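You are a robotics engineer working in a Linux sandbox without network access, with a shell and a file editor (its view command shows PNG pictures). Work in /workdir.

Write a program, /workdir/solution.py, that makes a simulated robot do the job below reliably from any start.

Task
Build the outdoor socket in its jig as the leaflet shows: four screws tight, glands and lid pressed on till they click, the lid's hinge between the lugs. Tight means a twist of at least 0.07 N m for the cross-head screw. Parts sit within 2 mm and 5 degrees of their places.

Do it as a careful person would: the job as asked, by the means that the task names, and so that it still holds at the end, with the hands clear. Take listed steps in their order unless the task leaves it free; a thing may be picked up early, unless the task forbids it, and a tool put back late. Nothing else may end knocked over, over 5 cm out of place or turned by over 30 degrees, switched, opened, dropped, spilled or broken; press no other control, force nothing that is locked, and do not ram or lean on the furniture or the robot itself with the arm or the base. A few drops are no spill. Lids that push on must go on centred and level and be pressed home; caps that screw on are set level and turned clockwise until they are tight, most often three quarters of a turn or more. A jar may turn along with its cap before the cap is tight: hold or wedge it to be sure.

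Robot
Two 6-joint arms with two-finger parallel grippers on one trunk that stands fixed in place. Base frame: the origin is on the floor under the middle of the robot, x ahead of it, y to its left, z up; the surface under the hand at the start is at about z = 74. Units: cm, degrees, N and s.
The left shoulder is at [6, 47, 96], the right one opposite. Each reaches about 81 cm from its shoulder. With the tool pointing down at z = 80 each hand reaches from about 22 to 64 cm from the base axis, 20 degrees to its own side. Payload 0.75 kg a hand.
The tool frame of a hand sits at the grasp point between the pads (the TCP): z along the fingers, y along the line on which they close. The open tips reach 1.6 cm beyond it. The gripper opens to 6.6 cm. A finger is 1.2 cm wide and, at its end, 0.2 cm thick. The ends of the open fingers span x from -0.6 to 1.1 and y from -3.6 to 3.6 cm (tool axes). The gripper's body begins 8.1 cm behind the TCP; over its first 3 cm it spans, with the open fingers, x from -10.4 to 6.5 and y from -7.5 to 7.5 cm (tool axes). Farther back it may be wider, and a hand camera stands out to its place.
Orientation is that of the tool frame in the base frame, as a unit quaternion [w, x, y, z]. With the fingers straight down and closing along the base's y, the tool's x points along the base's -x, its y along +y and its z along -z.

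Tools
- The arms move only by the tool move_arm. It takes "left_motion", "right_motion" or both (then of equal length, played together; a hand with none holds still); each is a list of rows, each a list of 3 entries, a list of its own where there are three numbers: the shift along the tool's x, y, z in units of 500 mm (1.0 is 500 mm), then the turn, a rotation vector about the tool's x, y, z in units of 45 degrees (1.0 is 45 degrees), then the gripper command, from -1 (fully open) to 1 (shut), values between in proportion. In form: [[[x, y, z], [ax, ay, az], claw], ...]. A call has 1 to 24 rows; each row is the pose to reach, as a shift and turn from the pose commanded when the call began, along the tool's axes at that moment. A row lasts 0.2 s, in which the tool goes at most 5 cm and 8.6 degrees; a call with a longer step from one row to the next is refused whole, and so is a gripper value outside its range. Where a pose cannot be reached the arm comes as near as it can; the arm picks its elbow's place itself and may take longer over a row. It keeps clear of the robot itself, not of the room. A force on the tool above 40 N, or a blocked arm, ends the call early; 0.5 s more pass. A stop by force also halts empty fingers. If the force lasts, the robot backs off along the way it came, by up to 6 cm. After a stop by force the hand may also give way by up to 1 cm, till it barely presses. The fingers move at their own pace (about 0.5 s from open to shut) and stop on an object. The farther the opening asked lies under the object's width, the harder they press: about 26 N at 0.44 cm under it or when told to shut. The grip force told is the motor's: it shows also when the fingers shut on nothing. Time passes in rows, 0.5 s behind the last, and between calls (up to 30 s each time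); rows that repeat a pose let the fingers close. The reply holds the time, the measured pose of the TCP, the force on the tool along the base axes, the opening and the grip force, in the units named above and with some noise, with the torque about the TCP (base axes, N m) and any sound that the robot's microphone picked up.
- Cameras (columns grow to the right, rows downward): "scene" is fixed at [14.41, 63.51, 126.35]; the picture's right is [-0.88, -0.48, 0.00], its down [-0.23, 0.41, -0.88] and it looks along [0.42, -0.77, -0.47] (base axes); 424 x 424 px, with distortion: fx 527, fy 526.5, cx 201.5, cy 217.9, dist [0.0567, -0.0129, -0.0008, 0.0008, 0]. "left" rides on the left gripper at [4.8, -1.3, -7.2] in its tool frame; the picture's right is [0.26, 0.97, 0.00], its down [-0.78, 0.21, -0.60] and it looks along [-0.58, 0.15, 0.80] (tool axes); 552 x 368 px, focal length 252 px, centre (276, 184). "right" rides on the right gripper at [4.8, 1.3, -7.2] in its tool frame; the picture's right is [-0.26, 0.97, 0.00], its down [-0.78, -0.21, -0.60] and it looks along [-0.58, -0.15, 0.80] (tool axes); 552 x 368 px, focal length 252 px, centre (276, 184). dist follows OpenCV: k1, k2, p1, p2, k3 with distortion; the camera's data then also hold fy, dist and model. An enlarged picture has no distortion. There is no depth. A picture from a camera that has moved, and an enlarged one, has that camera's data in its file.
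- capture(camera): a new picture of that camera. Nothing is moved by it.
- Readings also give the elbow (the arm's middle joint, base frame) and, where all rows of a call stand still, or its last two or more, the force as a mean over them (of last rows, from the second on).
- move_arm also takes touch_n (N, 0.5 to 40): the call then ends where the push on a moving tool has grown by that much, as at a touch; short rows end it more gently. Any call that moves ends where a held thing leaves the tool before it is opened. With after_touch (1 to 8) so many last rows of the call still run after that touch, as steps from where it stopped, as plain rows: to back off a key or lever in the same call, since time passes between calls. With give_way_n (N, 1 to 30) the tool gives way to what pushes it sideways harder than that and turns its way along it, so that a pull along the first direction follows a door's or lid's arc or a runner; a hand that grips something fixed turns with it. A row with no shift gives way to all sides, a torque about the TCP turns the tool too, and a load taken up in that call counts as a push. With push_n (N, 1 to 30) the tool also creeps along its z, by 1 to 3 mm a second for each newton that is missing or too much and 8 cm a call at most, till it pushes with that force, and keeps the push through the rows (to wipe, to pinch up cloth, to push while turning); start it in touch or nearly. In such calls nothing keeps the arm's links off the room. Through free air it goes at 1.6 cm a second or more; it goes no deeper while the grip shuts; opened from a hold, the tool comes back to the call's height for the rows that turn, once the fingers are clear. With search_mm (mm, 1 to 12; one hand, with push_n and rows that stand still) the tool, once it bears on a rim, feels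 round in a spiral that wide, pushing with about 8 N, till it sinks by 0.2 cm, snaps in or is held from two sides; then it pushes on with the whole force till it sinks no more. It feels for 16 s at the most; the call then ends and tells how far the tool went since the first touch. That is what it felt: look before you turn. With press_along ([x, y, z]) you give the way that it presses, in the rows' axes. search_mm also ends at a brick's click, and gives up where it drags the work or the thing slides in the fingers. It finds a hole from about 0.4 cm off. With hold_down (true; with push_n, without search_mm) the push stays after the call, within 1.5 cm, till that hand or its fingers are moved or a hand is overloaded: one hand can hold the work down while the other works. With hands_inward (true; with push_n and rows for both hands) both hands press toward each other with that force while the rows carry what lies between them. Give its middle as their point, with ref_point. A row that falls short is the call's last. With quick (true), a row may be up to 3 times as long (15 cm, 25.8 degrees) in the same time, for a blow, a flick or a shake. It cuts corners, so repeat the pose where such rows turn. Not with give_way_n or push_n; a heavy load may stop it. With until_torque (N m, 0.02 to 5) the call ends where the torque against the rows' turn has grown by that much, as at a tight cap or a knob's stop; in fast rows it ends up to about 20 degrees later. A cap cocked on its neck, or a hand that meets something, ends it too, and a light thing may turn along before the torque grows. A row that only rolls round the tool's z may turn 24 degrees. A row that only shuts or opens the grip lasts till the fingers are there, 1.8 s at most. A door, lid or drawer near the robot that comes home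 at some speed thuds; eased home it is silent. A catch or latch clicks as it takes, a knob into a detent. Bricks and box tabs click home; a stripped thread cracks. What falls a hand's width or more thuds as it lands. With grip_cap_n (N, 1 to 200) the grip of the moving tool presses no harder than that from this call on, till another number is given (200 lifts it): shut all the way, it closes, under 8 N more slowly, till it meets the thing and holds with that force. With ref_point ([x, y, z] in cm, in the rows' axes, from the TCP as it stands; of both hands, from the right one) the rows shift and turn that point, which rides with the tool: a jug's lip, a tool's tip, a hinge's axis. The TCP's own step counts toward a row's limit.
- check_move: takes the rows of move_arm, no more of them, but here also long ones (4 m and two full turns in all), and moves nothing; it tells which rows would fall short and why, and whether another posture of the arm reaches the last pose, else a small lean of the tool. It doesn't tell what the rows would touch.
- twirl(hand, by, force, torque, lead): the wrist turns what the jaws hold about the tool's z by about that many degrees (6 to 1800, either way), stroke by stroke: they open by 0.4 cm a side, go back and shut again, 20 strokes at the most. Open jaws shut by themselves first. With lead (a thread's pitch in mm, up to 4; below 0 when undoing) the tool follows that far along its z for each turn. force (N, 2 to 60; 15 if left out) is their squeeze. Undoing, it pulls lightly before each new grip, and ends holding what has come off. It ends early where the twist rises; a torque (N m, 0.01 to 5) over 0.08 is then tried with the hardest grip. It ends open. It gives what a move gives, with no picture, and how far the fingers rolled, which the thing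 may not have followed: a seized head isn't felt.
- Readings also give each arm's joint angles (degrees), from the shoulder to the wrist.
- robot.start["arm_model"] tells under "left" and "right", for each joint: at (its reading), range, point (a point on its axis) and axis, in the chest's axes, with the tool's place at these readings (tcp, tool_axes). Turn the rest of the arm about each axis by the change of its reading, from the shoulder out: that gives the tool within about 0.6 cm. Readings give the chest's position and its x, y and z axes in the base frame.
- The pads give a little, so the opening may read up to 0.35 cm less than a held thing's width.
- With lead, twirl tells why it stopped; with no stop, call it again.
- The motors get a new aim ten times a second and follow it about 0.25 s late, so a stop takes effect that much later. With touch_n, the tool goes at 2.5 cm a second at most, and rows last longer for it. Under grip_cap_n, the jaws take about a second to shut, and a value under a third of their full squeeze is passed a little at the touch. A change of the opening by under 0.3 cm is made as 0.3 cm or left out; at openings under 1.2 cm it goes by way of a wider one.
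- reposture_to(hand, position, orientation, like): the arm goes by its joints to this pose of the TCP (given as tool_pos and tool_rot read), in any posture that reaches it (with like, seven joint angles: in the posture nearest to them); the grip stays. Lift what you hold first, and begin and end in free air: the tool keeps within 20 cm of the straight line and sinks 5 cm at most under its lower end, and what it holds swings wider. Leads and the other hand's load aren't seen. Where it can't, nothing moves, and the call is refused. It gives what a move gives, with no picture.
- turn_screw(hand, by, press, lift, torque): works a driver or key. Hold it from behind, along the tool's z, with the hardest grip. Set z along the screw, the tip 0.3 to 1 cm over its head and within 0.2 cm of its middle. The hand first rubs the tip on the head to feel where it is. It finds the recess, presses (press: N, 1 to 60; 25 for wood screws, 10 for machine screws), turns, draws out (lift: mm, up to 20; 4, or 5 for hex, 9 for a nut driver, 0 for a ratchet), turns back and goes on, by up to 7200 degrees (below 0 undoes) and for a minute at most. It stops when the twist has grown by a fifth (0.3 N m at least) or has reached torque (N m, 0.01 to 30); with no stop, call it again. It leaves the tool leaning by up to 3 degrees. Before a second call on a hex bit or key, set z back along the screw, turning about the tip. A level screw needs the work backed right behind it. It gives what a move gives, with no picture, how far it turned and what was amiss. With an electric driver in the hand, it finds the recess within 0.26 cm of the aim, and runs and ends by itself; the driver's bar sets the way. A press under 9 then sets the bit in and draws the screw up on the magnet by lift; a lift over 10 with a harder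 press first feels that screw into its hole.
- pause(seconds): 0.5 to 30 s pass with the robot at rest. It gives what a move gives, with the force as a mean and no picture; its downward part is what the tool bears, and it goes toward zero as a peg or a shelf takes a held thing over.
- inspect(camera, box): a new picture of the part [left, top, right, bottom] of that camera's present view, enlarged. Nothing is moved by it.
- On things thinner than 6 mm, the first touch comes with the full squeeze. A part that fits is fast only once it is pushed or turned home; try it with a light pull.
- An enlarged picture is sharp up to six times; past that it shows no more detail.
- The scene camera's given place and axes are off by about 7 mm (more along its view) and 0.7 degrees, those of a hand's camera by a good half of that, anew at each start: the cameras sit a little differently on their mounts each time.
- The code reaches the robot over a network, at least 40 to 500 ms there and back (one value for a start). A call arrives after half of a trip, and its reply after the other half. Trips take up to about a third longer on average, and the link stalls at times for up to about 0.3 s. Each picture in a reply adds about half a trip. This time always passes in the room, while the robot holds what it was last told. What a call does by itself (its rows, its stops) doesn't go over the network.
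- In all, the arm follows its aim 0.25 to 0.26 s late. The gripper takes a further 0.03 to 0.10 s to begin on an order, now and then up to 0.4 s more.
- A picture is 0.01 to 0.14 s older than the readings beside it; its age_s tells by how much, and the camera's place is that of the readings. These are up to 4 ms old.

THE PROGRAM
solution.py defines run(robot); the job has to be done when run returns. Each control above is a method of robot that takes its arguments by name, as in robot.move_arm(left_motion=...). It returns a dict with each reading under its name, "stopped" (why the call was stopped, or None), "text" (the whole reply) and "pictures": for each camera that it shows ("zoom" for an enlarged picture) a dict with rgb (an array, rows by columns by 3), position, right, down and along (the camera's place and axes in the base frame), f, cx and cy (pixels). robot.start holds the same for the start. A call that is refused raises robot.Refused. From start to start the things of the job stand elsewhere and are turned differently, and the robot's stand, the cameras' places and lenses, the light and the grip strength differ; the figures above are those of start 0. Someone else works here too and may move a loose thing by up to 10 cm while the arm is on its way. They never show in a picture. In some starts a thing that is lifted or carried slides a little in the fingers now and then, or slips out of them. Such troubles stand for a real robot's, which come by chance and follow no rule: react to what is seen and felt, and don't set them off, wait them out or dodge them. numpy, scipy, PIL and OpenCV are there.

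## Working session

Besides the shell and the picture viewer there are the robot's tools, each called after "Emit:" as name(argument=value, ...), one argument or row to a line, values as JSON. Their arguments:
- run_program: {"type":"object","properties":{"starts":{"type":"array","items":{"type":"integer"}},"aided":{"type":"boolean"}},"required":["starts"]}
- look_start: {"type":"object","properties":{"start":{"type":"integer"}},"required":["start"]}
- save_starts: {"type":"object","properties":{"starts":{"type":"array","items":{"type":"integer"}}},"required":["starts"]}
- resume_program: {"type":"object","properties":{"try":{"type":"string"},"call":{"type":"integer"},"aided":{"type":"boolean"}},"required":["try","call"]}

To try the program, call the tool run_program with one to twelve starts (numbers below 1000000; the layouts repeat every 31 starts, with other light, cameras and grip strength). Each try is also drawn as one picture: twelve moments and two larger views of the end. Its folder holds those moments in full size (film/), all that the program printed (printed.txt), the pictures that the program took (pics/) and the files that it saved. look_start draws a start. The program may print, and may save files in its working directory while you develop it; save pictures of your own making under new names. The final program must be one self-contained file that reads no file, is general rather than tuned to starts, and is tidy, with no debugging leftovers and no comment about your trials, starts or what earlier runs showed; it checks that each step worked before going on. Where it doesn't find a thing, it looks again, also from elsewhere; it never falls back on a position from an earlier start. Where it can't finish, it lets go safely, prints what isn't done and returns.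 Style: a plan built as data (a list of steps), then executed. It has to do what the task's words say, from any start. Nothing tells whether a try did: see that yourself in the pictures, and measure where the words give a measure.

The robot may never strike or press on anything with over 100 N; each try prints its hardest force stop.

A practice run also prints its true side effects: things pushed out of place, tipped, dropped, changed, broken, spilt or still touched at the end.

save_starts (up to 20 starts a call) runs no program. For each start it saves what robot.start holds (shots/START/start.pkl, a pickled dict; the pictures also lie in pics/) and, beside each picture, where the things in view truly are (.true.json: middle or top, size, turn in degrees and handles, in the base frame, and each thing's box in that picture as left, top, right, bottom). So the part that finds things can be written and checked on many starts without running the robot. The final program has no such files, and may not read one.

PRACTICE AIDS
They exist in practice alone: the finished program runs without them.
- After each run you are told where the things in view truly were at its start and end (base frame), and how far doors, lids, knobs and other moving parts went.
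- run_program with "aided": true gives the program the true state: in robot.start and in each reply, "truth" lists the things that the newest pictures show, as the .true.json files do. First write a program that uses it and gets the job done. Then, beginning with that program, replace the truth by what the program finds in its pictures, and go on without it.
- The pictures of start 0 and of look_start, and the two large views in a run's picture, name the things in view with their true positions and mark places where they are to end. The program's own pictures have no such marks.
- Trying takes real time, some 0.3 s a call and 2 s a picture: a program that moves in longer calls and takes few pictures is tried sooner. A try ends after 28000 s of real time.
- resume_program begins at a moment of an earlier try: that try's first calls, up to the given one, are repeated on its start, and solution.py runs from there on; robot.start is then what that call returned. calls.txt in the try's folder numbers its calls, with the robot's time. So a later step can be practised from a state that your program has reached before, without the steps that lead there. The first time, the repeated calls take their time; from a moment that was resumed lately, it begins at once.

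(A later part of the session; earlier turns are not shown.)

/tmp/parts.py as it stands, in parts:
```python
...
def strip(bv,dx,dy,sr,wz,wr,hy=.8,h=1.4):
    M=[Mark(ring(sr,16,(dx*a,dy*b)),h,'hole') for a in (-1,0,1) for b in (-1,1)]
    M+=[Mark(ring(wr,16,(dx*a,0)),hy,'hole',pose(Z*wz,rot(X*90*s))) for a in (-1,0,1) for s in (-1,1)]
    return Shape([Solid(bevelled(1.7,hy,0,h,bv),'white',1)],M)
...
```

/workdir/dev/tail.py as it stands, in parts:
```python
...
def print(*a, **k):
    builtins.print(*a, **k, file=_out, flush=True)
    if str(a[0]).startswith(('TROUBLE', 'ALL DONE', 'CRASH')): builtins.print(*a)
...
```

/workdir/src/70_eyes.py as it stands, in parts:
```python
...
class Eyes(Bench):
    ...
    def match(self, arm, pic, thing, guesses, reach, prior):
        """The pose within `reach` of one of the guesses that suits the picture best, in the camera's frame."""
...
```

Emit:
run_program(
  starts=[223,233,206,190,167,234,235,238,242,245,247,256],
  aided=true,
)

```text
start 223: the program ran to its end; ended at 1892 s after 1023 calls; force stops 0; side effects: none; picture: runs/075_start223/film.png
truly, at the start (base frame, cm): large socket box middle [51.3, 11.2, 76.5], turned 176.0 degrees; terminal strip middle [39.4, 8.5, 74.7], turned -20.0 degrees; large gasket middle [35.2, 23.2, 75.4], turned -61.0 degrees; large socket insert middle [62.7, 8.0, 76.2], turned 77.0 degrees; large cable gland middle [40.0, -16.5, 75.5], turned 105.0 degrees; large cable gland middle [41.9, -23.4, 75.5], turned 105.0 degrees; cross-head screw middle [35.5, -15.8, 75.2], turned 105.0 degrees; cross-head screw middle [36.4, -19.3, 75.2], turned 105.0 degrees; cross-head screw middle [37.4, -22.8, 75.2], turned 105.0 degrees; cross-head screw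 middle [38.3, -26.2, 75.2], turned 105.0 degrees; large socket lid middle [61.5, 21.3, 74.6], turned 141.0 degrees; screw stand middle [39.1, -20.6, 74.6], turned -75.0 degrees; gasket rest middle [35.2, 23.2, 74.6], turned -61.0 degrees; electric cross screwdriver middle [65.1, -25.2, 89.9], turned -120.0 degrees; cross screwdriver middle [61.0, -32.5, 84.1], turned -120.0 degrees; way bar (green end pushed in: it drives in; red: o middle [64.7, -25.0, 84.8], slid to 0.5 (shut -0.5, open 0.5)
truly, at the end (base frame, cm): large socket box middle [50.4, -5.0, 77.9], turned -90.0 degrees; terminal strip middle [50.5, -5.0, 76.4], turned -180.0 degrees; large gasket middle [50.5, -5.0, 80.5], turned 90.0 degrees; large socket insert middle [50.6, -5.0, 79.9], turned -90.0 degrees; large cable gland middle [50.4, -1.7, 77.3], turned -180.0 degrees; large cable gland middle [50.4, -8.2, 77.3], turned -180.0 degrees; cross-head screw middle [52.7, -2.7, 80.8], turned -4.0 degrees; cross-head screw middle [52.7, -7.2, 80.8], turned 62.0 degrees; cross-head screw middle [48.1, -2.7, 80.8], turned -35.0 degrees; cross-head screw middle [48.1, -7.2, 80.8], turned -24.0 degrees; large socket lid middle [61.5, 21.3, 74.6], turned 141.0 degrees; screw stand middle [39.2, -20.2, 74.6], turned -76.0 degrees; electric cross screwdriver middle [65.1, -25.2, 89.9], turned -120.0 degrees; tool block middle [63.1, -28.9, 77.5], turned -120.0 degrees; gasket rest middle [35.1, 23.3, 74.6], turned -61.0 degrees; outdoor socket leaflet middle [79.5, 9.2, 87.3], turned -85.0 degrees
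truly, parts that move: way bar (green end pushed in: it drives in; red: o slides from -5 (shut) to 5 (open) mm: 5 at the start, 5 to 5 on the way, 5 at the end; electric cross screwdriver shaft turns from 0 (shut) to 360 (open) degrees: -0 at the start, -0 to -0 on the way, -0 at the end
TROUBLE in 7 lay the gasket on the box : the gasket slipped out of the fingers
TROUBLE in 9 stand screw 1 in its hole : the screw 1 does not sit right
TROUBLE in 9 stand screw 1 in its hole : the left arm fell short of a pose
TROUBLE in 9 stand screw 1 in its hole : the screw 1 slipped out of the fingers
ALL DONE

start 233: the program ran to its end; ended at 198 s after 113 calls; force stops 0; side effects: none; picture: runs/075_start233/film.png
truly, at the start (base frame, cm): large socket box middle [30.8, 3.9, 76.5], turned 41.0 degrees; terminal strip middle [50.5, 17.2, 74.7], turned -91.0 degrees; large gasket middle [38.2, 30.4, 75.4], turned -73.0 degrees; large socket insert middle [59.6, -10.0, 76.2], turned 35.0 degrees; large cable gland middle [43.3, -19.3, 75.5], turned 69.0 degrees; large cable gland middle [40.7, -26.1, 75.5], turned 69.0 degrees; cross-head screw middle [40.0, -16.2, 75.2], turned 69.0 degrees; large socket lid middle [55.9, 9.5, 74.6], turned 80.0 degrees; electric cross screwdriver middle [58.6, -22.7, 89.9], turned -78.0 degrees; way bar (green end pushed in: it drives in; red: o middle [58.2, -22.7, 84.8], slid to 0.5 (shut -0.5, open 0.5); cross screwdriver middle [60.5, -30.8, 84.1], turned -78.0 degrees; screw stand middle [40.1, -22.1, 74.6], turned -111.0 degrees; tool block middle [59.7, -26.8, 77.5], turned -78.0 degrees; gasket rest middle [38.2, 30.4, 74.6], turned -73.0 degrees; spring clip middle [45.4, 43.4, 77.7], turned -90.0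 degrees; spring clip middle [45.4, 47.8, 77.7], turned -90.0 degrees
truly, at the end (base frame, cm): large socket box middle [50.4, -5.0, 77.9], turned -90.0 degrees; terminal strip middle [50.5, 17.2, 74.7], turned -91.0 degrees; large gasket middle [38.2, 30.4, 75.4], turned -73.0 degrees; large socket insert middle [59.6, -10.0, 76.2], turned 35.0 degrees; large cable gland middle [43.3, -19.3, 75.5], turned 69.0 degrees; large cable gland middle [40.7, -26.1, 75.5], turned 69.0 degrees; large socket lid middle [55.9, 9.5, 74.6], turned 80.0 degrees; electric cross screwdriver middle [58.6, -22.7, 89.9], turned -78.0 degrees; screw stand middle [40.1, -22.1, 74.6], turned -111.0 degrees; tool block middle [59.7, -26.8, 77.5], turned -78.0 degrees; outdoor socket leaflet middle [76.4, 2.6, 87.3], turned -90.0 degrees; gasket rest middle [38.2, 30.4, 74.6], turned -73.0 degrees; spring clip middle [45.4, 43.4, 77.7], turned -90.0 degrees; spring clip middle [45.4, 47.8, 77.7], turned -90.0 degrees; pillar thumb nut middle [45.4, 52.2, 76.7], turned 90.0 degrees; peg strip middle [45.4, 50.0, 75.1], turned -90.0 degrees
truly, parts that move: way bar (green end pushed in: it drives in; red: o slides from -5 (shut) to 5 (open) mm: 5 at the start, 5 to 5 on the way, 5 at the end; electric cross screwdriver shaft turns from 0 (shut) to 360 (open) degrees: -0 at the start, -0 to -0 on the way, -0 at the end
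CRASH ^^^^^^^^^^^^^^^
  File "solution.py", line 2564, in g
    r = f(self, *a, **k); print('[%d] %s' % (self.robot.n, name), show(self, r, *a, **k)); return r
                                                                  ~~~~^^^^^^^^^^^^^^^^^^
  File "solution.py", line 2567, in <lambda>
    traced(Hands, 'plan', lambda s, r, p, *a: r and (p.name, a[:1], r[0].side, round(math.degrees(math.acos(-(r[2] @ r[1].T)[2, 2]))), apply(r[1].T, TIP), 'F' if r[1].flipped else 'n', r[2][:2, 3], round(yaw_of(r[2])), (r[2] @ r[1].T)[:3, 2], r[3]))
                                                                                                  ~~~~~~~~~^^^^^^^^^^^^^^^^^^^^^^^^
ValueError: math domain error

start 206: the program ran to its end; ended at 69 s after 50 calls; force stops 0; side effects: none; picture: runs/075_start206/film.png
truly, at the start (base frame, cm): large socket box middle [45.0, 11.1, 76.5], turned -150.0 degrees; terminal strip middle [51.6, -14.2, 74.7], turned 73.0 degrees; large gasket middle [43.1, 26.4, 75.4], turned -70.0 degrees; large socket insert middle [55.5, 6.8, 76.2], turned 149.0 degrees; large cable gland middle [37.7, -15.7, 75.5], turned 89.0 degrees; large cable gland middle [37.5, -22.9, 75.5], turned 89.0 degrees; cross-head screw middle [33.6, -13.7, 75.2], turned 89.0 degrees; cross-head screw middle [33.5, -17.3, 75.2], turned 89.0 degrees; cross-head screw middle [33.4, -20.9, 75.2], turned 89.0 degrees; cross-head screw middle [33.3, -24.5, 75.2], turned 89.0 degrees; large socket lid middle [55.0, 16.7, 74.6], turned 153.0 degrees; gasket rest middle [43.1, 26.4, 74.6], turned -70.0 degrees; screw stand middle [35.6, -19.3, 74.6], turned -91.0 degrees; electric cross screwdriver middle [60.8, -23.6, 89.9], turned -90.0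 degrees; way bar (green end pushed in: it drives in; red: o middle [60.3, -23.6, 84.8], slid to 0.5 (shut -0.5, open 0.5); spring clip middle [45.4, 43.4, 77.7], turned -90.0 degrees
truly, at the end (base frame, cm): large socket box middle [45.0, 11.1, 76.5], turned -150.0 degrees; terminal strip middle [51.6, -14.2, 74.7], turned 73.0 degrees; large gasket middle [43.1, 26.4, 75.4], turned -70.0 degrees; large socket insert middle [55.5, 6.8, 76.2], turned 149.0 degrees; large cable gland middle [37.7, -15.7, 75.5], turned 89.0 degrees; large cable gland middle [37.5, -22.9, 75.5], turned 89.0 degrees; cross-head screw middle [33.6, -13.7, 75.2], turned 89.0 degrees; cross-head screw middle [33.5, -17.3, 75.2], turned 89.0 degrees; cross-head screw middle [33.4, -20.9, 75.2], turned 89.0 degrees; cross-head screw middle [33.3, -24.5, 75.2], turned 89.0 degrees; large socket lid middle [55.0, 16.7, 74.6], turned 153.0 degrees; electric cross screwdriver middle [60.8, -23.6, 89.9], turned -90.0 degrees; cross screwdriver middle [60.9, -31.9, 84.1], turned -90.0 degrees; screw stand middle [35.6, -19.3, 74.6], turned -91.0 degrees; way bar (green end pushed in: it drives in; red: o middle [60.3, -23.6, 84.8], slid to 0.5 (shut -0.5, open 0.5); gasket rest middle [43.1, 26.4, 74.6], turned -70.0 degrees
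truly, parts that move: way bar (green end pushed in: it drives in; red: o slides from -5 (shut) to 5 (open) mm: 5 at the start, 5 to 5 on the way, 5 at the end
CRASH ^^^^^^^^^^^^^^^
  File "solution.py", line 2564, in g
    r = f(self, *a, **k); print('[%d] %s' % (self.robot.n, name), show(self, r, *a, **k)); return r
                                                                  ~~~~^^^^^^^^^^^^^^^^^^
  File "solution.py", line 2567, in <lambda>
    traced(Hands, 'plan', lambda s, r, p, *a: r and (p.name, a[:1], r[0].side, round(math.degrees(math.acos(-(r[2] @ r[1].T)[2, 2]))), apply(r[1].T, TIP), 'F' if r[1].flipped else 'n', r[2][:2, 3], round(yaw_of(r[2])), (r[2] @ r[1].T)[:3, 2], r[3]))
                                                                                                  ~~~~~~~~~^^^^^^^^^^^^^^^^^^^^^^^^
ValueError: math domain error

start 190: the program ran to its end; ended at 1340 s after 851 calls; force stops 0; side effects: none; picture: runs/075_start190/film.png
truly, at the start (base frame, cm): large socket box middle [52.3, 10.6, 76.5], turned -4.0 degrees; terminal strip middle [60.8, 14.6, 74.7], turned 46.0 degrees; large gasket middle [44.7, 27.9, 75.4], turned -123.0 degrees; large socket insert middle [27.0, 1.4, 76.2], turned -141.0 degrees; large cable gland middle [50.1, -25.2, 75.5], turned 99.0 degrees; large cable gland middle [51.3, -32.3, 75.5], turned 99.0 degrees; cross-head screw middle [45.7, -24.1, 75.2], turned 99.0 degrees; cross-head screw middle [46.3, -27.7, 75.2], turned 99.0 degrees; cross-head screw middle [46.9, -31.2, 75.2], turned 99.0 degrees; cross-head screw middle [47.5, -34.8, 75.2], turned 99.0 degrees; large socket lid middle [56.2, 23.9, 74.6], turned -90.0 degrees; electric cross screwdriver middle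 [59.7, -19.4, 89.9], turned -88.0 degrees; way bar (green end pushed in: it drives in; red: o middle [59.3, -19.4, 84.8], slid to 0.5 (shut -0.5, open 0.5); cross screwdriver middle [60.1, -27.8, 84.1], turned -88.0 degrees; screw stand middle [48.8, -29.2, 74.6], turned -81.0 degrees; electric cross screwdriver shaft middle [59.8, -19.4, 79.5], turned to -0.0 degrees (shut 0.0, open 360.0)
truly, at the end (base frame, cm): large socket box middle [50.4, -5.0, 77.9], turned -90.0 degrees; terminal strip middle [50.4, -5.0, 76.4], turned 1.0 degrees; large gasket middle [50.4, -5.0, 80.5], turned -90.0 degrees; large socket insert middle [50.6, -5.0, 79.9], turned -90.0 degrees; large cable gland middle [50.4, -1.8, 77.3], turned -180.0 degrees; cross-head screw middle [52.7, -8.0, 81.4], turned 167.0 degrees; large socket lid middle [56.2, 23.9, 74.6], turned -90.0 degrees; electric cross screwdriver shaft middle [59.8, -19.4, 79.5], turned to -0.0 degrees (shut 0.0, open 360.0); way bar (green end pushed in: it drives in; red: o middle [59.3, -19.4, 84.8], slid to 0.5 (shut -0.5, open 0.5); gasket rest middle [44.6, 27.9, 74.6], turned -123.0 degrees; electric cross screwdriver middle [59.7, -19.4, 89.9], turned -88.0 degrees; tool block middle [60.0, -23.6, 77.5], turned -88.0 degrees; screw stand middle [48.8, -29.1, 74.6], turned -81.0 degrees; cross screwdriver middle [60.1, -27.8, 84.1], turned -88.0 degrees; spring clip middle [45.4, 43.4, 77.7], turned -90.0 degrees; outdoor socket leaflet middle [79.1, -1.3, 87.3], turned -82.0 degrees
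truly, parts that move: way bar (green end pushed in: it drives in; red: o slides from -5 (shut) to 5 (open) mm: 5 at the start, 5 to 5 on the way, 5 at the end; electric cross screwdriver shaft turns from 0 (shut) to 360 (open) degrees: -0 at the start, -0 to -0 on the way, -0 at the end
TROUBLE in 10 stand screw 2 in its hole : the screw 2 does not sit right
TROUBLE: capped in 10

start 167: the program ran to its end; ended at 1885 s after 1122 calls; force stops 0; side effects: none; picture: runs/075_start167/film.png
truly, at the start (base frame, cm): large socket box middle [38.4, -6.4, 76.5], turned -95.0 degrees; terminal strip middle [57.0, 5.2, 74.7], turned -121.0 degrees; large gasket middle [36.1, 21.7, 75.4], turned -87.0 degrees; large socket insert middle [38.8, 9.2, 76.2], turned -34.0 degrees; large cable gland middle [50.4, -20.4, 75.5], turned 85.0 degrees; large cable gland middle [49.7, -27.6, 75.5], turned 85.0 degrees; cross-head screw middle [46.4, -18.2, 75.2], turned 85.0 degrees; cross-head screw middle [46.0, -21.8, 75.2], turned 85.0 degrees; cross-head screw middle [45.7, -25.4, 75.2], turned 85.0 degrees; cross-head screw middle [45.4, -29.0, 75.2], turned 85.0 degrees; large socket lid middle [48.8, 25.8, 74.6], turned -80.0 degrees; electric cross screwdriver middle [60.2, -22.3, 89.9], turned -96.0 degrees; way bar (green end pushed in: it drives in; red: o middle [59.8, -22.3, 84.8], slid to 0.5 (shut -0.5, open 0.5); cross screwdriver middle [59.4, -30.6, 84.1], turned -96.0 degrees; screw stand middle [48.1, -23.9, 74.6], turned -95.0 degrees; gasket rest middle [36.1, 21.7, 74.6], turned -87.0 degrees
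truly, at the end (base frame, cm): large socket box middle [50.5, -5.0, 77.9], turned -90.0 degrees; terminal strip middle [50.4, -5.0, 76.4], turned 0.0 degrees; large gasket middle [50.4, -5.0, 80.5], turned -90.0 degrees; large socket insert middle [50.6, -5.0, 79.9], turned -90.0 degrees; large cable gland middle [50.5, -1.8, 77.3], turned 0.0 degrees; large cable gland middle [50.4, -8.3, 77.3], turned 0.0 degrees; cross-head screw middle [52.7, -2.8, 80.8], turned 107.0 degrees; cross-head screw middle [52.7, -7.3, 80.8], turned 165.0 degrees; cross-head screw middle [47.8, -8.1, 81.4], turned 141.0 degrees; large socket lid middle [48.8, 25.8, 74.6], turned -80.0 degrees; screw stand middle [48.3, -24.2, 74.6], turned -95.0 degrees; way bar (green end pushed in: it drives in; red: o middle [59.8, -22.2, 84.9], slid to 0.5 (shut -0.5, open 0.5); electric cross screwdriver shaft middle [60.3, -22.3, 79.5], turned to 4.8 degrees (shut 0.0, open 360.0); electric cross screwdriver middle [60.4, -22.2, 89.9], turned -96.0 degrees; tool block middle [59.8, -26.6, 77.5], turned -96.0 degrees; cross screwdriver middle [59.5, -30.7, 84.1], turned -96.0 degrees
truly, parts that move: way bar (green end pushed in: it drives in; red: o slides from -5 (shut) to 5 (open) mm: 5 at the start, 5 to 5 on the way, 5 at the end; electric cross screwdriver shaft turns from 0 (shut) to 360 (open) degrees: -0 at the start, -0 to 4.8 on the way, 4.8 at the end
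TROUBLE in 3 set the box into the jig : the box slipped out of the fingers
TROUBLE in 5 press in the right gland : the right gland slipped out of the fingers
TROUBLE in 7 lay the gasket on the box : the gasket slipped out of the fingers
TROUBLE in 12 stand screw 4 in its hole : the screw 4 does not sit right
TROUBLE in 12 stand screw 4 in its hole : could not find the screw 4
TROUBLE in 12 stand screw 4 in its hole : there is no room to move the screw 4 to
TROUBLE: capped in 12

start 234: the program ran to its end; ended at 1443 s after 876 calls; force stops 0; side effects: none; picture: runs/075_start234/film.png
truly, at the start (base frame, cm): large socket box middle [37.1, 7.0, 76.5], turned 173.0 degrees; terminal strip middle [36.0, -5.3, 74.7], turned -89.0 degrees; large gasket middle [38.4, 21.4, 75.4], turned -92.0 degrees; large socket insert middle [25.8, 16.9, 76.2], turned 119.0 degrees; large cable gland middle [42.0, -23.5, 75.5], turned 86.0 degrees; large cable gland middle [41.6, -30.7, 75.5], turned 86.0 degrees; cross-head screw middle [38.0, -21.4, 75.2], turned 86.0 degrees; cross-head screw middle [37.7, -25.0, 75.2], turned 86.0 degrees; cross-head screw middle [37.5, -28.6, 75.2], turned 86.0 degrees; cross-head screw middle [37.3, -32.2, 75.2], turned 86.0 degrees; large socket lid middle [52.9, 19.7, 74.6], turned 172.0 degrees; gasket rest middle [38.4, 21.4, 74.6], turned -92.0 degrees; electric cross screwdriver middle [63.1, -25.4, 89.9], turned -110.0 degrees; cross screwdriver middle [60.3, -33.3, 84.1], turned -110.0 degrees; way bar (green end pushed in: it drives in; red: o middle [62.6, -25.2, 84.8], slid to 0.5 (shut -0.5, open 0.5); screw stand middle [39.8, -27.1, 74.6], turned -94.0 degrees
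truly, at the end (base frame, cm): large socket box middle [50.4, -5.0, 77.9], turned 90.0 degrees; terminal strip middle [50.3, -5.0, 76.4], turned -1.0 degrees; large gasket middle [50.3, -5.0, 80.5], turned 0.0 degrees; large socket insert middle [50.5, -4.9, 79.9], turned -90.0 degrees; large cable gland middle [50.4, -1.7, 77.3], turned 0.0 degrees; large cable gland middle [50.4, -8.2, 77.3], turned 180.0 degrees; cross-head screw middle [52.6, -2.7, 80.8], turned -16.0 degrees; cross-head screw middle [52.6, -7.3, 80.8], turned 30.0 degrees; cross-head screw middle [48.1, -2.7, 80.8], turned 17.0 degrees; cross-head screw middle [48.1, -7.3, 80.8], turned -119.0 degrees; large socket lid middle [52.9, 19.7, 74.6], turned 172.0 degrees; electric cross screwdriver middle [63.1, -25.4, 89.9], turned -110.0 degrees; screw stand middle [39.8, -27.0, 74.6], turned -94.0 degrees; tool block middle [61.7, -29.4, 77.5], turned -110.0 degrees; cross screwdriver middle [60.3, -33.3, 84.1], turned -110.0 degrees; outdoor socket leaflet middle [78.1, 5.5, 87.3], turned -83.0 degrees
truly, parts that move: way bar (green end pushed in: it drives in; red: o slides from -5 (shut) to 5 (open) mm: 5 at the start, 5 to 5 on the way, 5 at the end; electric cross screwdriver shaft turns from 0 (shut) to 360 (open) degrees: -0 at the start, -0 to -0 on the way, -0 at the end
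TROUBLE in 7 lay the gasket on the box : the gasket slipped out of the fingers
TROUBLE in 8 set the insert on the gasket : the insert slipped out of the fingers
TROUBLE in 11 stand screw 3 in its hole : the screw 3 does not sit right
ALL DONE

start 235: the program ran to its end; ended at 1363 s after 756 calls; force stops 0; side effects: none; picture: runs/075_start235/film.png
truly, at the start (base frame, cm): large socket box middle [41.2, 9.0, 76.5], turned 131.0 degrees; terminal strip middle [38.4, -3.5, 74.7], turned 76.0 degrees; large gasket middle [44.5, 32.6, 75.4], turned -95.0 degrees; large socket insert middle [36.5, -11.1, 76.2], turned 169.0 degrees; large cable gland middle [45.9, -25.0, 75.5], turned 96.0 degrees; large cable gland middle [46.7, -32.1, 75.5], turned 96.0 degrees; cross-head screw middle [41.6, -23.6, 75.2], turned 96.0 degrees; cross-head screw middle [41.9, -27.2, 75.2], turned 96.0 degrees; cross-head screw middle [42.3, -30.8, 75.2], turned 96.0 degrees; cross-head screw middle [42.7, -34.4, 75.2], turned 96.0 degrees; large socket lid middle [46.6, 22.0, 74.6], turned 105.0 degrees; electric cross screwdriver middle [60.5, -20.8, 89.9], turned -88.0 degrees; way bar (green end pushed in: it drives in; red: o middle [60.0, -20.8, 84.8], slid to 0.5 (shut -0.5, open 0.5); screw stand middle [44.3, -28.9, 74.6], turned -84.0 degrees; cross screwdriver middle [60.9, -29.1, 84.1], turned -88.0 degrees; electric cross screwdriver shaft middle [60.5, -20.7, 79.5], turned to -0.0 degrees (shut 0.0, open 360.0)
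truly, at the end (base frame, cm): large socket box middle [50.4, -5.0, 77.9], turned 90.0 degrees; terminal strip middle [50.4, -5.0, 76.4], turned 0.0 degrees; large gasket middle [50.4, -5.0, 80.5], turned -180.0 degrees; large socket insert middle [50.5, -5.0, 79.9], turned -90.0 degrees; large cable gland middle [50.4, -1.7, 77.3], turned 0.0 degrees; large cable gland middle [50.4, -8.3, 77.3], turned 0.0 degrees; cross-head screw middle [52.7, -2.7, 80.8], turned -5.0 degrees; cross-head screw middle [52.7, -7.3, 80.8], turned 63.0 degrees; cross-head screw middle [48.1, -2.7, 80.8], turned -24.0 degrees; cross-head screw middle [48.1, -7.3, 80.8], turned -153.0 degrees; large socket lid middle [46.6, 22.0, 74.6], turned 105.0 degrees; way bar (green end pushed in: it drives in; red: o middle [60.1, -20.9, 84.9], slid to 0.5 (shut -0.5, open 0.5); electric cross screwdriver middle [60.7, -20.7, 89.9], turned -74.0 degrees; electric cross screwdriver shaft middle [60.5, -20.8, 79.5], turned to -122.1 degrees (shut 0.0, open 360.0); tool block middle [60.6, -25.0, 77.5], turned -88.0 degrees; screw stand middle [44.3, -28.6, 74.6], turned -84.0 degrees
truly, parts that move: way bar (green end pushed in: it drives in; red: o slides from -5 (shut) to 5 (open) mm: 5 at the start, 5 to 5 on the way, 5 at the end; electric cross screwdriver shaft turns from 0 (shut) to 360 (open) degrees: -0 at the start, -122.1 to 0.1 on the way, -122.1 at the end
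ALL DONE

start 238: the program ran to its end; ended at 1325 s after 699 calls; force stops 0; side effects: os screw2 is still touched; picture: runs/075_start238/film.png
truly, at the start (base frame, cm): large socket box middle [31.8, -1.4, 76.5], turned 115.0 degrees; terminal strip middle [32.6, 13.7, 74.7], turned 153.0 degrees; large gasket middle [46.1, 27.3, 75.4], turned -121.0 degrees; large socket insert middle [48.7, 7.6, 76.2], turned -157.0 degrees; large cable gland middle [35.5, -18.9, 75.5], turned 114.0 degrees; large cable gland middle [38.4, -25.5, 75.5], turned 114.0 degrees; cross-head screw middle [30.9, -19.0, 75.2], turned 114.0 degrees; cross-head screw middle [32.4, -22.3, 75.2], turned 114.0 degrees; cross-head screw middle [33.8, -25.6, 75.2], turned 114.0 degrees; cross-head screw middle [35.3, -28.9, 75.2], turned 114.0 degrees; large socket lid middle [49.8, 16.6, 74.6], turned 2.0 degrees; electric cross screwdriver middle [58.4, -20.4, 89.9], turned -87.0 degrees; way bar (green end pushed in: it drives in; red: o middle [57.9, -20.4, 84.8], slid to 0.5 (shut -0.5, open 0.5); screw stand middle [35.2, -23.1, 74.6], turned -66.0 degrees; cross screwdriver middle [58.9, -28.7, 84.1], turned -87.0 degrees; tool block middle [58.7, -24.6, 77.5], turned -87.0 degrees
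truly, at the end (base frame, cm): large socket box middle [50.4, -5.0, 77.9], turned 90.0 degrees; terminal strip middle [50.3, -5.0, 76.4], turned 0.0 degrees; large gasket middle [50.4, -5.0, 80.5], turned 90.0 degrees; large socket insert middle [50.5, -5.0, 79.9], turned -90.0 degrees; large cable gland middle [50.4, -1.7, 77.3], turned 0.0 degrees; large cable gland middle [50.4, -8.2, 77.3], turned 0.0 degrees; cross-head screw middle [52.7, -2.7, 80.8], turned 166.0 degrees; cross-head screw middle [52.6, -7.3, 80.8], turned -90.0 degrees; cross-head screw middle [33.5, -24.8, 79.1], turned 105.0 degrees; cross-head screw middle [35.3, -28.6, 75.2], turned 114.0 degrees; large socket lid middle [49.8, 16.6, 74.6], turned 2.0 degrees; screw stand middle [35.1, -22.8, 74.6], turned -66.0 degrees; way bar (green end pushed in: it drives in; red: o middle [58.0, -20.3, 84.8], slid to 0.5 (shut -0.5, open 0.5); tool block middle [58.7, -24.6, 77.5], turned -87.0 degrees; cross screwdriver middle [58.9, -28.7, 84.1], turned -87.0 degrees; electric cross screwdriver middle [58.5, -20.2, 89.9], turned -87.0 degrees
truly, parts that move: way bar (green end pushed in: it drives in; red: o slides from -5 (shut) to 5 (open) mm: 5 at the start, 5 to 5 on the way, 5 at the end; electric cross screwdriver shaft turns from 0 (shut) to 360 (open) degrees: -0 at the start, -2.5 to -0 on the way, -2.5 at the end
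TROUBLE in 7 lay the gasket on the box : the gasket slipped out of the fingers
TROUBLE in 9 stand screw 1 in its hole : screw 1 does not go into its hole
TROUBLE in 11 stand screw 3 in its hole : the right arm does not reach where it should
TROUBLE in 11 stand screw 3 in its hole : the right arm does not reach where it should
TROUBLE in 11 stand screw 3 in its hole : the right arm does not reach where it should
TROUBLE in 11 stand screw 3 in its hole : the right arm does not reach where it should
TROUBLE in 11 stand screw 3 in its hole : the right arm does not reach where it should
TROUBLE in 11 stand screw 3 in its hole : the right arm does not reach where it should
TROUBLE: gave up

start 242: the program ran to its end; ended at 625 s after 390 calls; force stops 0; side effects: none; picture: runs/075_start242/film.png
truly, at the start (base frame, cm): large socket box middle [51.8, 8.9, 76.5], turned -174.0 degrees; terminal strip middle [60.3, 31.5, 74.7], turned 93.0 degrees; large gasket middle [44.5, 21.1, 75.4], turned -106.0 degrees; large socket insert middle [41.5, -3.8, 76.2], turned -93.0 degrees; large cable gland middle [49.1, -19.0, 75.5], turned 74.0 degrees; large cable gland middle [47.0, -26.0, 75.5], turned 74.0 degrees; cross-head screw middle [45.5, -16.1, 75.2], turned 74.0 degrees; cross-head screw middle [44.5, -19.6, 75.2], turned 74.0 degrees; cross-head screw middle [43.5, -23.0, 75.2], turned 74.0 degrees; cross-head screw middle [42.5, -26.5, 75.2], turned 74.0 degrees; large socket lid middle [63.4, 8.3, 74.6], turned 158.0 degrees; gasket rest middle [44.5, 21.1, 74.6], turned -106.0 degrees; electric cross screwdriver middle [62.5, -26.0, 89.9], turned -91.0 degrees; screw stand middle [46.1, -22.0, 74.6], turned -106.0 degrees; way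 bar (green end pushed in: it drives in; red: o middle [62.0, -26.0, 84.8], slid to 0.5 (shut -0.5, open 0.5); cross screwdriver middle [62.5, -34.3, 84.1], turned -91.0 degrees
truly, at the end (base frame, cm): large socket box middle [55.3, -5.0, 77.9], turned -90.0 degrees; terminal strip middle [55.3, -5.0, 76.4], turned -180.0 degrees; large gasket middle [44.5, 21.1, 75.4], turned -106.0 degrees; large socket insert middle [41.5, -3.8, 76.2], turned -93.0 degrees; large cable gland middle [55.4, -1.7, 77.3], turned 0.0 degrees; large cable gland middle [55.3, -8.3, 77.3], turned 0.0 degrees; cross-head screw middle [45.6, -15.9, 75.2], turned 73.0 degrees; large socket lid middle [63.4, 8.3, 74.6], turned 158.0 degrees; gasket rest middle [44.5, 21.1, 74.6], turned -106.0 degrees; screw stand middle [46.1, -21.8, 74.6], turned -107.0 degrees; outdoor socket leaflet middle [81.1, 9.3, 87.3], turned -85.0 degrees; way bar (green end pushed in: it drives in; red: o middle [62.1, -26.0, 84.9], slid to 0.5 (shut -0.5, open 0.5); electric cross screwdriver middle [62.5, -25.8, 89.9], turned -76.0 degrees; tool block middle [62.4, -30.2, 77.5], turned -90.0 degrees; terminal cover middle [60.9, 39.5, 75.0], turned -90.0 degrees; cross screwdriver middle [62.5, -34.3, 84.1], turned -90.0 degrees
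truly, parts that move: way bar (green end pushed in: it drives in; red: o slides from -5 (shut) to 5 (open) mm: 5 at the start, 5 to 5 on the way, 5 at the end; electric cross screwdriver shaft turns from 0 (shut) to 360 (open) degrees: -0 at the start, -213.7 to 0.3 on the way, -213.7 at the end
CRASH ^^^^^^^^^^^^^^^
  File "solution.py", line 2564, in g
    r = f(self, *a, **k); print('[%d] %s' % (self.robot.n, name), show(self, r, *a, **k)); return r
                                                                  ~~~~^^^^^^^^^^^^^^^^^^
  File "solution.py", line 2567, in <lambda>
    traced(Hands, 'plan', lambda s, r, p, *a: r and (p.name, a[:1], r[0].side, round(math.degrees(math.acos(-(r[2] @ r[1].T)[2, 2]))), apply(r[1].T, TIP), 'F' if r[1].flipped else 'n', r[2][:2, 3], round(yaw_of(r[2])), (r[2] @ r[1].T)[:3, 2], r[3]))
                                                                                                  ~~~~~~~~~^^^^^^^^^^^^^^^^^^^^^^^^
ValueError: math domain error

start 245: the program ran to its end; ended at 1394 s after 806 calls; force stops 0; side effects: os rack power is still touched; picture: runs/075_start245/film.png
truly, at the start (base frame, cm): large socket box middle [37.1, 14.7, 76.5], turned 170.0 degrees; terminal strip middle [49.7, 19.9, 74.7], turned -126.0 degrees; large gasket middle [51.6, 31.0, 75.4], turned -114.0 degrees; large socket insert middle [62.2, 7.6, 76.2], turned 164.0 degrees; large cable gland middle [54.9, -20.3, 75.5], turned 93.0 degrees; large cable gland middle [55.3, -27.5, 75.5], turned 93.0 degrees; cross-head screw middle [50.6, -18.8, 75.2], turned 93.0 degrees; cross-head screw middle [50.8, -22.4, 75.2], turned 93.0 degrees; cross-head screw middle [51.0, -26.0, 75.2], turned 93.0 degrees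; cross-head screw middle [51.2, -29.6, 75.2], turned 93.0 degrees; large socket lid middle [66.5, 21.0, 74.6], turned -119.0 degrees; screw stand middle [53.1, -24.2, 74.6], turned -87.0 degrees; electric cross screwdriver middle [65.9, -22.8, 89.9], turned -93.0 degrees; way bar (green end pushed in: it drives in; red: o middle [65.5, -22.8, 84.8], slid to 0.5 (shut -0.5, open 0.5); cross screwdriver middle [65.6, -31.2, 84.1], turned -93.0 degrees; electric cross screwdriver shaft middle [66.0, -22.8, 79.5], turned to -0.0 degrees (shut 0.0, open 360.0)
truly, at the end (base frame, cm): large socket box middle [55.4, -5.0, 77.9], turned 90.0 degrees; terminal strip middle [55.3, -5.0, 76.4], turned -180.0 degrees; large gasket middle [55.4, -5.0, 80.5], turned 90.0 degrees; large socket insert middle [55.5, -5.0, 79.9], turned -90.0 degrees; large cable gland middle [55.4, -1.8, 77.3], turned 0.0 degrees; cross-head screw middle [57.5, -2.7, 81.3], turned 96.0 degrees; large socket lid middle [66.5, 21.0, 74.6], turned -119.0 degrees; electric cross screwdriver middle [66.2, -22.9, 99.2], turned -96.0 degrees; way bar (green end pushed in: it drives in; red: o middle [65.6, -22.8, 94.2], slid to 0.5 (shut -0.5, open 0.5); electric cross screwdriver shaft middle [66.1, -22.9, 88.8], turned to 1.2 degrees (shut 0.0, open 360.0); cross screwdriver middle [65.6, -31.2, 84.1], turned -93.0 degrees; tool block middle [65.8, -27.1, 77.5], turned -93.0 degrees; screw stand middle [53.0, -24.2, 74.6], turned -87.0 degrees; spring clip middle [50.4, 43.4, 77.7], turned -90.0 degrees; gasket rest middle [51.5, 30.9, 74.6], turned -114.0 degrees; outdoor socket leaflet middle [83.8, 8.0, 87.3], turned -85.0 degrees
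truly, parts that move: way bar (green end pushed in: it drives in; red: o slides from -5 (shut) to 5 (open) mm: 5 at the start, 5 to 5 on the way, 5 at the end; electric cross screwdriver shaft turns from 0 (shut) to 360 (open) degrees: -0 at the start, -0.3 to 1.2 on the way, 1.2 at the end
TROUBLE in 9 stand screw 1 in its hole : the screw 1 does not sit right
TROUBLE in 9 stand screw 1 in its hole : no hand gets at screw 1
TROUBLE in 9 stand screw 1 in its hole : could not find the screw 1
TROUBLE in 9 stand screw 1 in its hole : there is no room to move the screw 1 to
TROUBLE in 9 stand screw 1 in its hole : there is no room to move the screw 1 to
TROUBLE in 9 stand screw 1 in its hole : there is no room to move the screw 1 to
TROUBLE: capped in 9

start 247: the program ran to its end; ended at 1303 s after 697 calls; force stops 0; side effects: none; picture: runs/075_start247/film.png
truly, at the start (base frame, cm): large socket box middle [30.3, -2.8, 76.5], turned -103.0 degrees; terminal strip middle [61.5, 0.8, 74.7], turned 167.0 degrees; large gasket middle [41.3, 5.2, 75.4], turned -93.0 degrees; large socket insert middle [36.4, -12.7, 76.2], turned -8.0 degrees; large cable gland middle [42.4, -28.9, 75.5], turned 58.0 degrees; large cable gland middle [38.5, -35.0, 75.5], turned 58.0 degrees; cross-head screw middle [39.8, -25.2, 75.2], turned 58.0 degrees; cross-head screw middle [37.9, -28.2, 75.2], turned 58.0 degrees; cross-head screw middle [35.9, -31.2, 75.2], turned 58.0 degrees; cross-head screw middle [34.0, -34.3, 75.2], turned 58.0 degrees; large socket lid middle [54.4, 10.0, 74.6], turned -97.0 degrees; electric cross screwdriver middle [60.6, -30.7, 89.9], turned -88.0 degrees; screw stand middle [38.7, -31.0, 74.6], turned -122.0 degrees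; gasket rest middle [41.3, 5.2, 74.6], turned -93.0 degrees; way bar (green end pushed in: it drives in; red: o middle [60.1, -30.7, 84.8], slid to 0.5 (shut -0.5, open 0.5); cross screwdriver middle [61.0, -39.1, 84.1], turned -88.0 degrees
truly, at the end (base frame, cm): large socket box middle [50.4, -15.0, 77.9], turned -90.0 degrees; terminal strip middle [50.5, -14.9, 76.4], turned 180.0 degrees; large gasket middle [50.4, -15.0, 80.5], turned -90.0 degrees; large socket insert middle [50.5, -15.0, 79.9], turned -90.0 degrees; large cable gland middle [50.5, -11.7, 77.3], turned 180.0 degrees; large cable gland middle [50.4, -18.2, 77.3], turned 180.0 degrees; cross-head screw middle [52.7, -12.7, 80.8], turned -50.0 degrees; cross-head screw middle [52.5, -16.5, 81.7], turned 36.0 degrees; cross-head screw middle [48.2, -12.7, 80.8], turned -139.0 degrees; cross-head screw middle [48.1, -17.2, 80.8], turned -76.0 degrees; large socket lid middle [54.4, 10.0, 74.6], turned -97.0 degrees; way bar (green end pushed in: it drives in; red: o middle [60.1, -30.7, 84.8], slid to 0.5 (shut -0.5, open 0.5); electric cross screwdriver middle [60.6, -30.7, 89.9], turned -88.0 degrees; screw stand middle [38.9, -30.8, 74.6], turned -123.0 degrees; tool block middle [60.8, -34.9, 77.5], turned -88.0 degrees; cross screwdriver middle [61.0, -39.1, 84.1], turned -88.0 degrees
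truly, parts that move: way bar (green end pushed in: it drives in; red: o slides from -5 (shut) to 5 (open) mm: 5 at the start, 5 to 5 on the way, 5 at the end
ALL DONE

start 256: the program ran to its end; ended at 1630 s after 792 calls; force stops 0; side effects: none; picture: runs/075_start256/film.png
truly, at the start (base frame, cm): large socket box middle [31.9, 14.3, 76.5], turned 67.0 degrees; terminal strip middle [38.8, -10.5, 74.7], turned 63.0 degrees; large gasket middle [49.7, 27.6, 75.4], turned -81.0 degrees; large socket insert middle [49.4, 7.4, 76.2], turned -54.0 degrees; large cable gland middle [42.0, -23.4, 75.5], turned 108.0 degrees; large cable gland middle [44.2, -30.2, 75.5], turned 108.0 degrees; cross-head screw middle [37.4, -22.9, 75.2], turned 108.0 degrees; cross-head screw middle [38.5, -26.4, 75.2], turned 108.0 degrees; cross-head screw middle [39.6, -29.8, 75.2], turned 108.0 degrees; cross-head screw middle [40.7, -33.2, 75.2], turned 108.0 degrees; large socket lid middle [61.0, 19.2, 74.6], turned -19.0 degrees; electric cross screwdriver middle [63.9, -22.3, 89.9], turned -76.0 degrees; screw stand middle [41.2, -27.5, 74.6], turned -72.0 degrees; way bar (green end pushed in: it drives in; red: o middle [63.5, -22.4, 84.8], slid to 0.5 (shut -0.5, open 0.5); cross screwdriver middle [66.0, -30.3, 84.1], turned -76.0 degrees; electric cross screwdriver shaft middle [64.0, -22.2, 79.5], turned to -0.0 degrees (shut 0.0, open 360.0)
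truly, at the end (base frame, cm): large socket box middle [55.5, -10.0, 77.9], turned -90.0 degrees; terminal strip middle [55.5, -10.0, 76.4], turned 180.0 degrees; large gasket middle [55.5, -10.0, 80.5], turned -90.0 degrees; large socket insert middle [55.6, -10.0, 79.9], turned -90.0 degrees; large cable gland middle [55.5, -6.7, 77.3], turned 180.0 degrees; large cable gland middle [55.5, -13.2, 77.3], turned 0.0 degrees; cross-head screw middle [57.7, -7.7, 80.8], turned -15.0 degrees; cross-head screw middle [57.7, -12.3, 80.8], turned -37.0 degrees; cross-head screw middle [53.2, -7.7, 80.8], turned -21.0 degrees; cross-head screw middle [53.2, -12.3, 80.8], turned -96.0 degrees; large socket lid middle [61.0, 19.2, 74.6], turned -19.0 degrees; way bar (green end pushed in: it drives in; red: o middle [63.6, -22.2, 84.9], slid to 0.5 (shut -0.5, open 0.5); electric cross screwdriver middle [64.1, -22.1, 89.9], turned -83.0 degrees; electric cross screwdriver shaft middle [64.1, -22.2, 79.5], turned to -113.9 degrees (shut 0.0, open 360.0); tool block middle [65.1, -26.3, 77.5], turned -76.0 degrees; cross screwdriver middle [66.0, -30.3, 84.1], turned -76.0 degrees
truly, parts that move: way bar (green end pushed in: it drives in; red: o slides from -5 (shut) to 5 (open) mm: 5 at the start, 5 to 5 on the way, 5 at the end; electric cross screwdriver shaft turns from 0 (shut) to 360 (open) degrees: -0 at the start, -113.9 to 1.7 on the way, -113.9 at the end
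ALL DONE
```

```bash
cd /workdir; export OMP_NUM_THREADS=1 OPENBLAS_NUM_THREADS=1; sed -i 's/math.acos(-(r\[2\] @ r\[1\].T)\[2, 2\])/math.acos(min(1, -(r[2] @ r[1].T)[2, 2]))/' dev/tail.py; grep -c "min(1, -(r" dev/tail.py; grep -h "^LYING" runs/075_*/dev.txt | awk '{print $2,$3,$4,$6,$8,$10,$11}' | sort -k5 -n | awk '{printf "%s | ", $0} NR%3==0{print ""}'; echo; grep -A1 "^TOPPLED" -B1 runs/075_*/dev.txt | cut -c6-150 | grep -v "^$"; cat > /tmp/s.py <<'EOF'
import re,glob,sys,numpy as np,collections
for f in sorted(glob.glob('runs/%s_start*/dev.txt'%sys.argv[1])):
    step=None;out=''
    for l in open(f):
        m=re.match(r'STEP (\d+)',l)
        if m:
            if out: print(f[9:-8],out)
            step=int(m[1]);out='';continue
        if step not in (9,10,11,12): continue
        if l.startswith('SETUP'): out+=l[6:].strip()+' '
        if l.startswith('MISS'): out+='miss%+.2f '%float(l.split()[-1])
        if 'line up' in l: first=True
        m=re.match(r'\s+feel left (\S+) short (\S+) \[(.*?)\] \[(.*?)\]',l)
        if m and out and first and float(m[2])<1.27: o=np.array(m[3].split(),float);out+=' d%.2f'%np.hypot(*o[:2]);first=False
        m=re.match(r'\s+swing (\S+) n(\d+) ev (\S+) tilt (\S+)',l)
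        if m: out+='[%s %s°]'%(m[1],m[4])
        if 'jaws (1.3' in l: out+=' REL'
        if 'ROUBLE' in l or 'rouble' in l: out+=' T'
    if out: print(f[9:-8],out)
EOF
python3 /tmp/s.py 075 | cut -c1-220
```

```text
1
None 0.34 n118 -1 -0.01 1.00 False | None 0.37 n118 2 0.03 1.00 False | True 0.41 n79 5 0.06 0.90 False | 
False 0.45 n56 6 0.07 0.90 False | True 0.41 n80 5 0.07 0.90 False | True 0.40 n114 7 0.09 1.00 False | 
True 0.40 n129 7 0.09 1.00 False | True 0.41 n119 7 0.09 1.00 False | True 0.45 n68 7 0.09 0.90 False | 
None 0.41 n128 8 0.10 1.00 False | True 0.45 n92 8 0.11 1.00 False | None 0.42 n130 10 0.13 1.00 False | 
None 0.43 n138 10 0.13 1.00 False | None 0.43 n136 11 0.14 1.00 False | None 0.44 n143 13 0.16 1.00 False | 
True 0.51 n73 12 0.16 0.90 False | True 0.51 n81 13 0.17 0.90 False | True 0.50 n90 14 0.18 1.00 False | 
True 0.48 n105 14 0.19 1.00 False | True 0.53 n90 18 0.23 1.00 False | True 0.55 n95 19 0.26 1.00 False | 
None 0.54 n112 21 0.27 1.00 False | True 0.57 n96 23 0.29 1.00 False | True 0.52 n113 23 0.30 1.00 False | 
True 0.54 n114 24 0.32 1.00 False | True 0.57 n99 25 0.32 1.00 False | True 0.56 n108 26 0.33 1.00 False | 
False 0.55 n138 27 0.34 1.00 False | True 0.57 n125 27 0.34 1.00 False | None 0.59 n113 27 0.35 1.00 False | 
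None 0.59 n115 27 0.35 1.00 False | True 0.66 n86 27 0.35 1.00 False | True 0.62 n88 27 0.36 1.00 False | 
None 0.56 n138 29 0.37 1.00 False | None 0.62 n134 36 0.47 1.00 False | True 0.77 n88 38 0.49 1.00 True | 
True 0.85 n80 40 0.50 1.00 True | True 0.76 n97 41 0.52 1.00 True | True 0.89 n79 43 0.54 1.00 True | 
True 0.92 n78 45 0.57 1.00 True | None 0.85 n123 58 0.73 1.00 True | 
075_start167/dev.txt-  swing 0.94 n153 ev 90 tilt 5
075_start167/dev.txt:TOPPLED leave True 5.232697826135959
075_start167/dev.txt-  TRUTH cross-head screw [48.3, -7.2, 82.0] yaw 118.0 tilt 5 [80.9, 83.0]
075_start190/dev.txt-  swing 0.71 n90 ev 29 tilt 103
075_start190/dev.txt:TOPPLED leave True 103.42870666229952
075_start190/dev.txt-  TRUTH cross-head screw [52.9, -7.6, 81.8] yaw 103.0 tilt 41 [80.8, 82.9]
075_start223/dev.txt-  swing 0.86 n162 ev 83 tilt 5
075_start223/dev.txt:TOPPLED leave True 5.157086758452609
075_start223/dev.txt-  TRUTH cross-head screw [52.9, -2.6, 82.0] yaw -10.0 tilt 4 [80.9, 83.0]
075_start234/dev.txt-  swing 0.76 n219 ev 89 tilt 6
075_start234/dev.txt:TOPPLED leave False 5.523631613253235
075_start234/dev.txt-  TRUTH cross-head screw [48.4, -2.3, 82.0] yaw -47.0 tilt 17 [80.8, 83.1]
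075_start235/dev.txt-  swing 0.88 n146 ev 78 tilt 4
075_start235/dev.txt:TOPPLED topple True 4.393084879856105
075_start235/dev.txt-  TRUTH cross-head screw [48.3, -7.2, 82.0] yaw -18.0 tilt 4 [81.0, 83.0]
075_start238/dev.txt-  swing 0.70 n149 ev 53 tilt 89
075_start238/dev.txt:TOPPLED topple True 89.4776305260657
075_start238/dev.txt-  TRUTH cross-head screw [48.3, -2.4, 82.0] yaw -40.0 tilt 16 [80.9, 83.1]
075_start245/dev.txt-  swing 0.69 n178 ev 55 tilt 0
075_start245/dev.txt:TOPPLED leave True 0.3091130968468898
075_start245/dev.txt-  TRUTH cross-head screw [58.1, -2.5, 82.0] yaw 115.0 tilt 1 [81.0, 83.0]
075_start247/dev.txt-  swing 0.94 n158 ev 94 tilt 2
075_start247/dev.txt:TOPPLED leave True 1.5696873123290032
075_start247/dev.txt-  TRUTH cross-head screw [53.0, -16.8, 82.0] yaw 0.0 tilt 1 [81.0, 83.0]
075_start256/dev.txt-  swing 0.78 n112 ev 48 tilt 1
075_start256/dev.txt:TOPPLED leave False 0.6631961287126695
075_start256/dev.txt-  TRUTH cross-head screw [57.7, -12.3, 80.8] yaw -37.0 tilt 0 [79.8, 81.8]
start167 False 12 None miss+0.24  d0.19[0.74 5°] d0.12[0.92 6°] REL
start167 True 200 None miss-0.22  d0.02[0.93 1°] d0.07[0.98 1°] REL
start167 True 200 None miss+0.27  d0.02[0.93 0°] d0.13[0.96 2°] REL
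start167 True 200 leave [0.94 5°] REL T T T d0.06 T
start190 True 12 None miss+0.08  d0.06[0.76 3°] d0.06[0.95 1°] REL
start190 False 12 leave [0.71 103°] REL T T
start223 True 12 leave [0.86 5°] REL T d0.07 d0.02[0.83 8°] d0.05[0.64 21°] T T d0.12[0.89 4°] d0.11[0.90 1°] REL
start223 False 12 None miss-0.26  d0.21[0.98 1°] d0.09[0.95 1°] REL
start223 False 200 None miss-0.17  d0.28[0.94 1°] d0.22[0.95 3°] d0.06[0.91 2°] REL
start223 False 200 None miss+0.32  d0.10[0.94 4°] d0.12[0.92 1°] REL
start234 True 12 None miss+0.13  d0.02[0.85 1°] d0.04[0.89 1°] REL
start234 True 12 None miss-0.31  d0.08[0.97 1°] d0.16[0.97 0°] REL
start234 True 200 leave [0.76 6°] REL T d0.12 d0.04[0.78 2°] d0.01[0.65 14°] REL
start234 True 200 None miss+0.31  d0.11[0.99 0°] d0.03[0.97 1°] REL
start235 True 200 None miss-0.30  d0.08[0.82 2°] d0.09[0.76 5°] REL
start235 True 12 None miss-0.25  d0.04[0.99 5°] d0.03[0.99 0°] REL
start235 True 200 None miss-0.20  d0.04[0.97 11°] REL
start235 True 12 topple [0.88 4°] T d0.35 d0.05[0.91 1°] REL
start238 False 12 None miss-0.04  d0.05[0.98 28°] d0.10[0.82 77°] T d0.13[0.87 1°] REL
start238 False 12 None miss-0.06  d0.14[0.97 1°] REL
start238 True 12 topple [0.70 89°] T T T T T T T T
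start245 True 200 leave [0.69 0°] REL T T T T d0.04 T d0.11 T T
start247 True 200 None miss-0.17  d0.11[0.88 2°] d0.05[0.83 1°] REL
start247 True 200 leave [0.94 2°] REL
start247 False 200 None miss+0.19  d0.11[0.92 1°] d0.02[0.87 1°] d0.05[0.88 1°] REL
start247 False 12 None miss-0.15  d0.05[0.91 2°] d0.11[0.85 4°] REL
start256 True 200 None miss+0.32  d0.02[0.76 1°] d0.11[0.86 2°] REL
start256 False 200 leave [0.78 1°] REL
start256 False 12 None miss+0.31  d0.16[0.93 2°] d0.03[0.91 2°] REL
start256 True 12 None miss-0.07  d0.04[0.98 4°] d0.08[0.98 1°] REL
```

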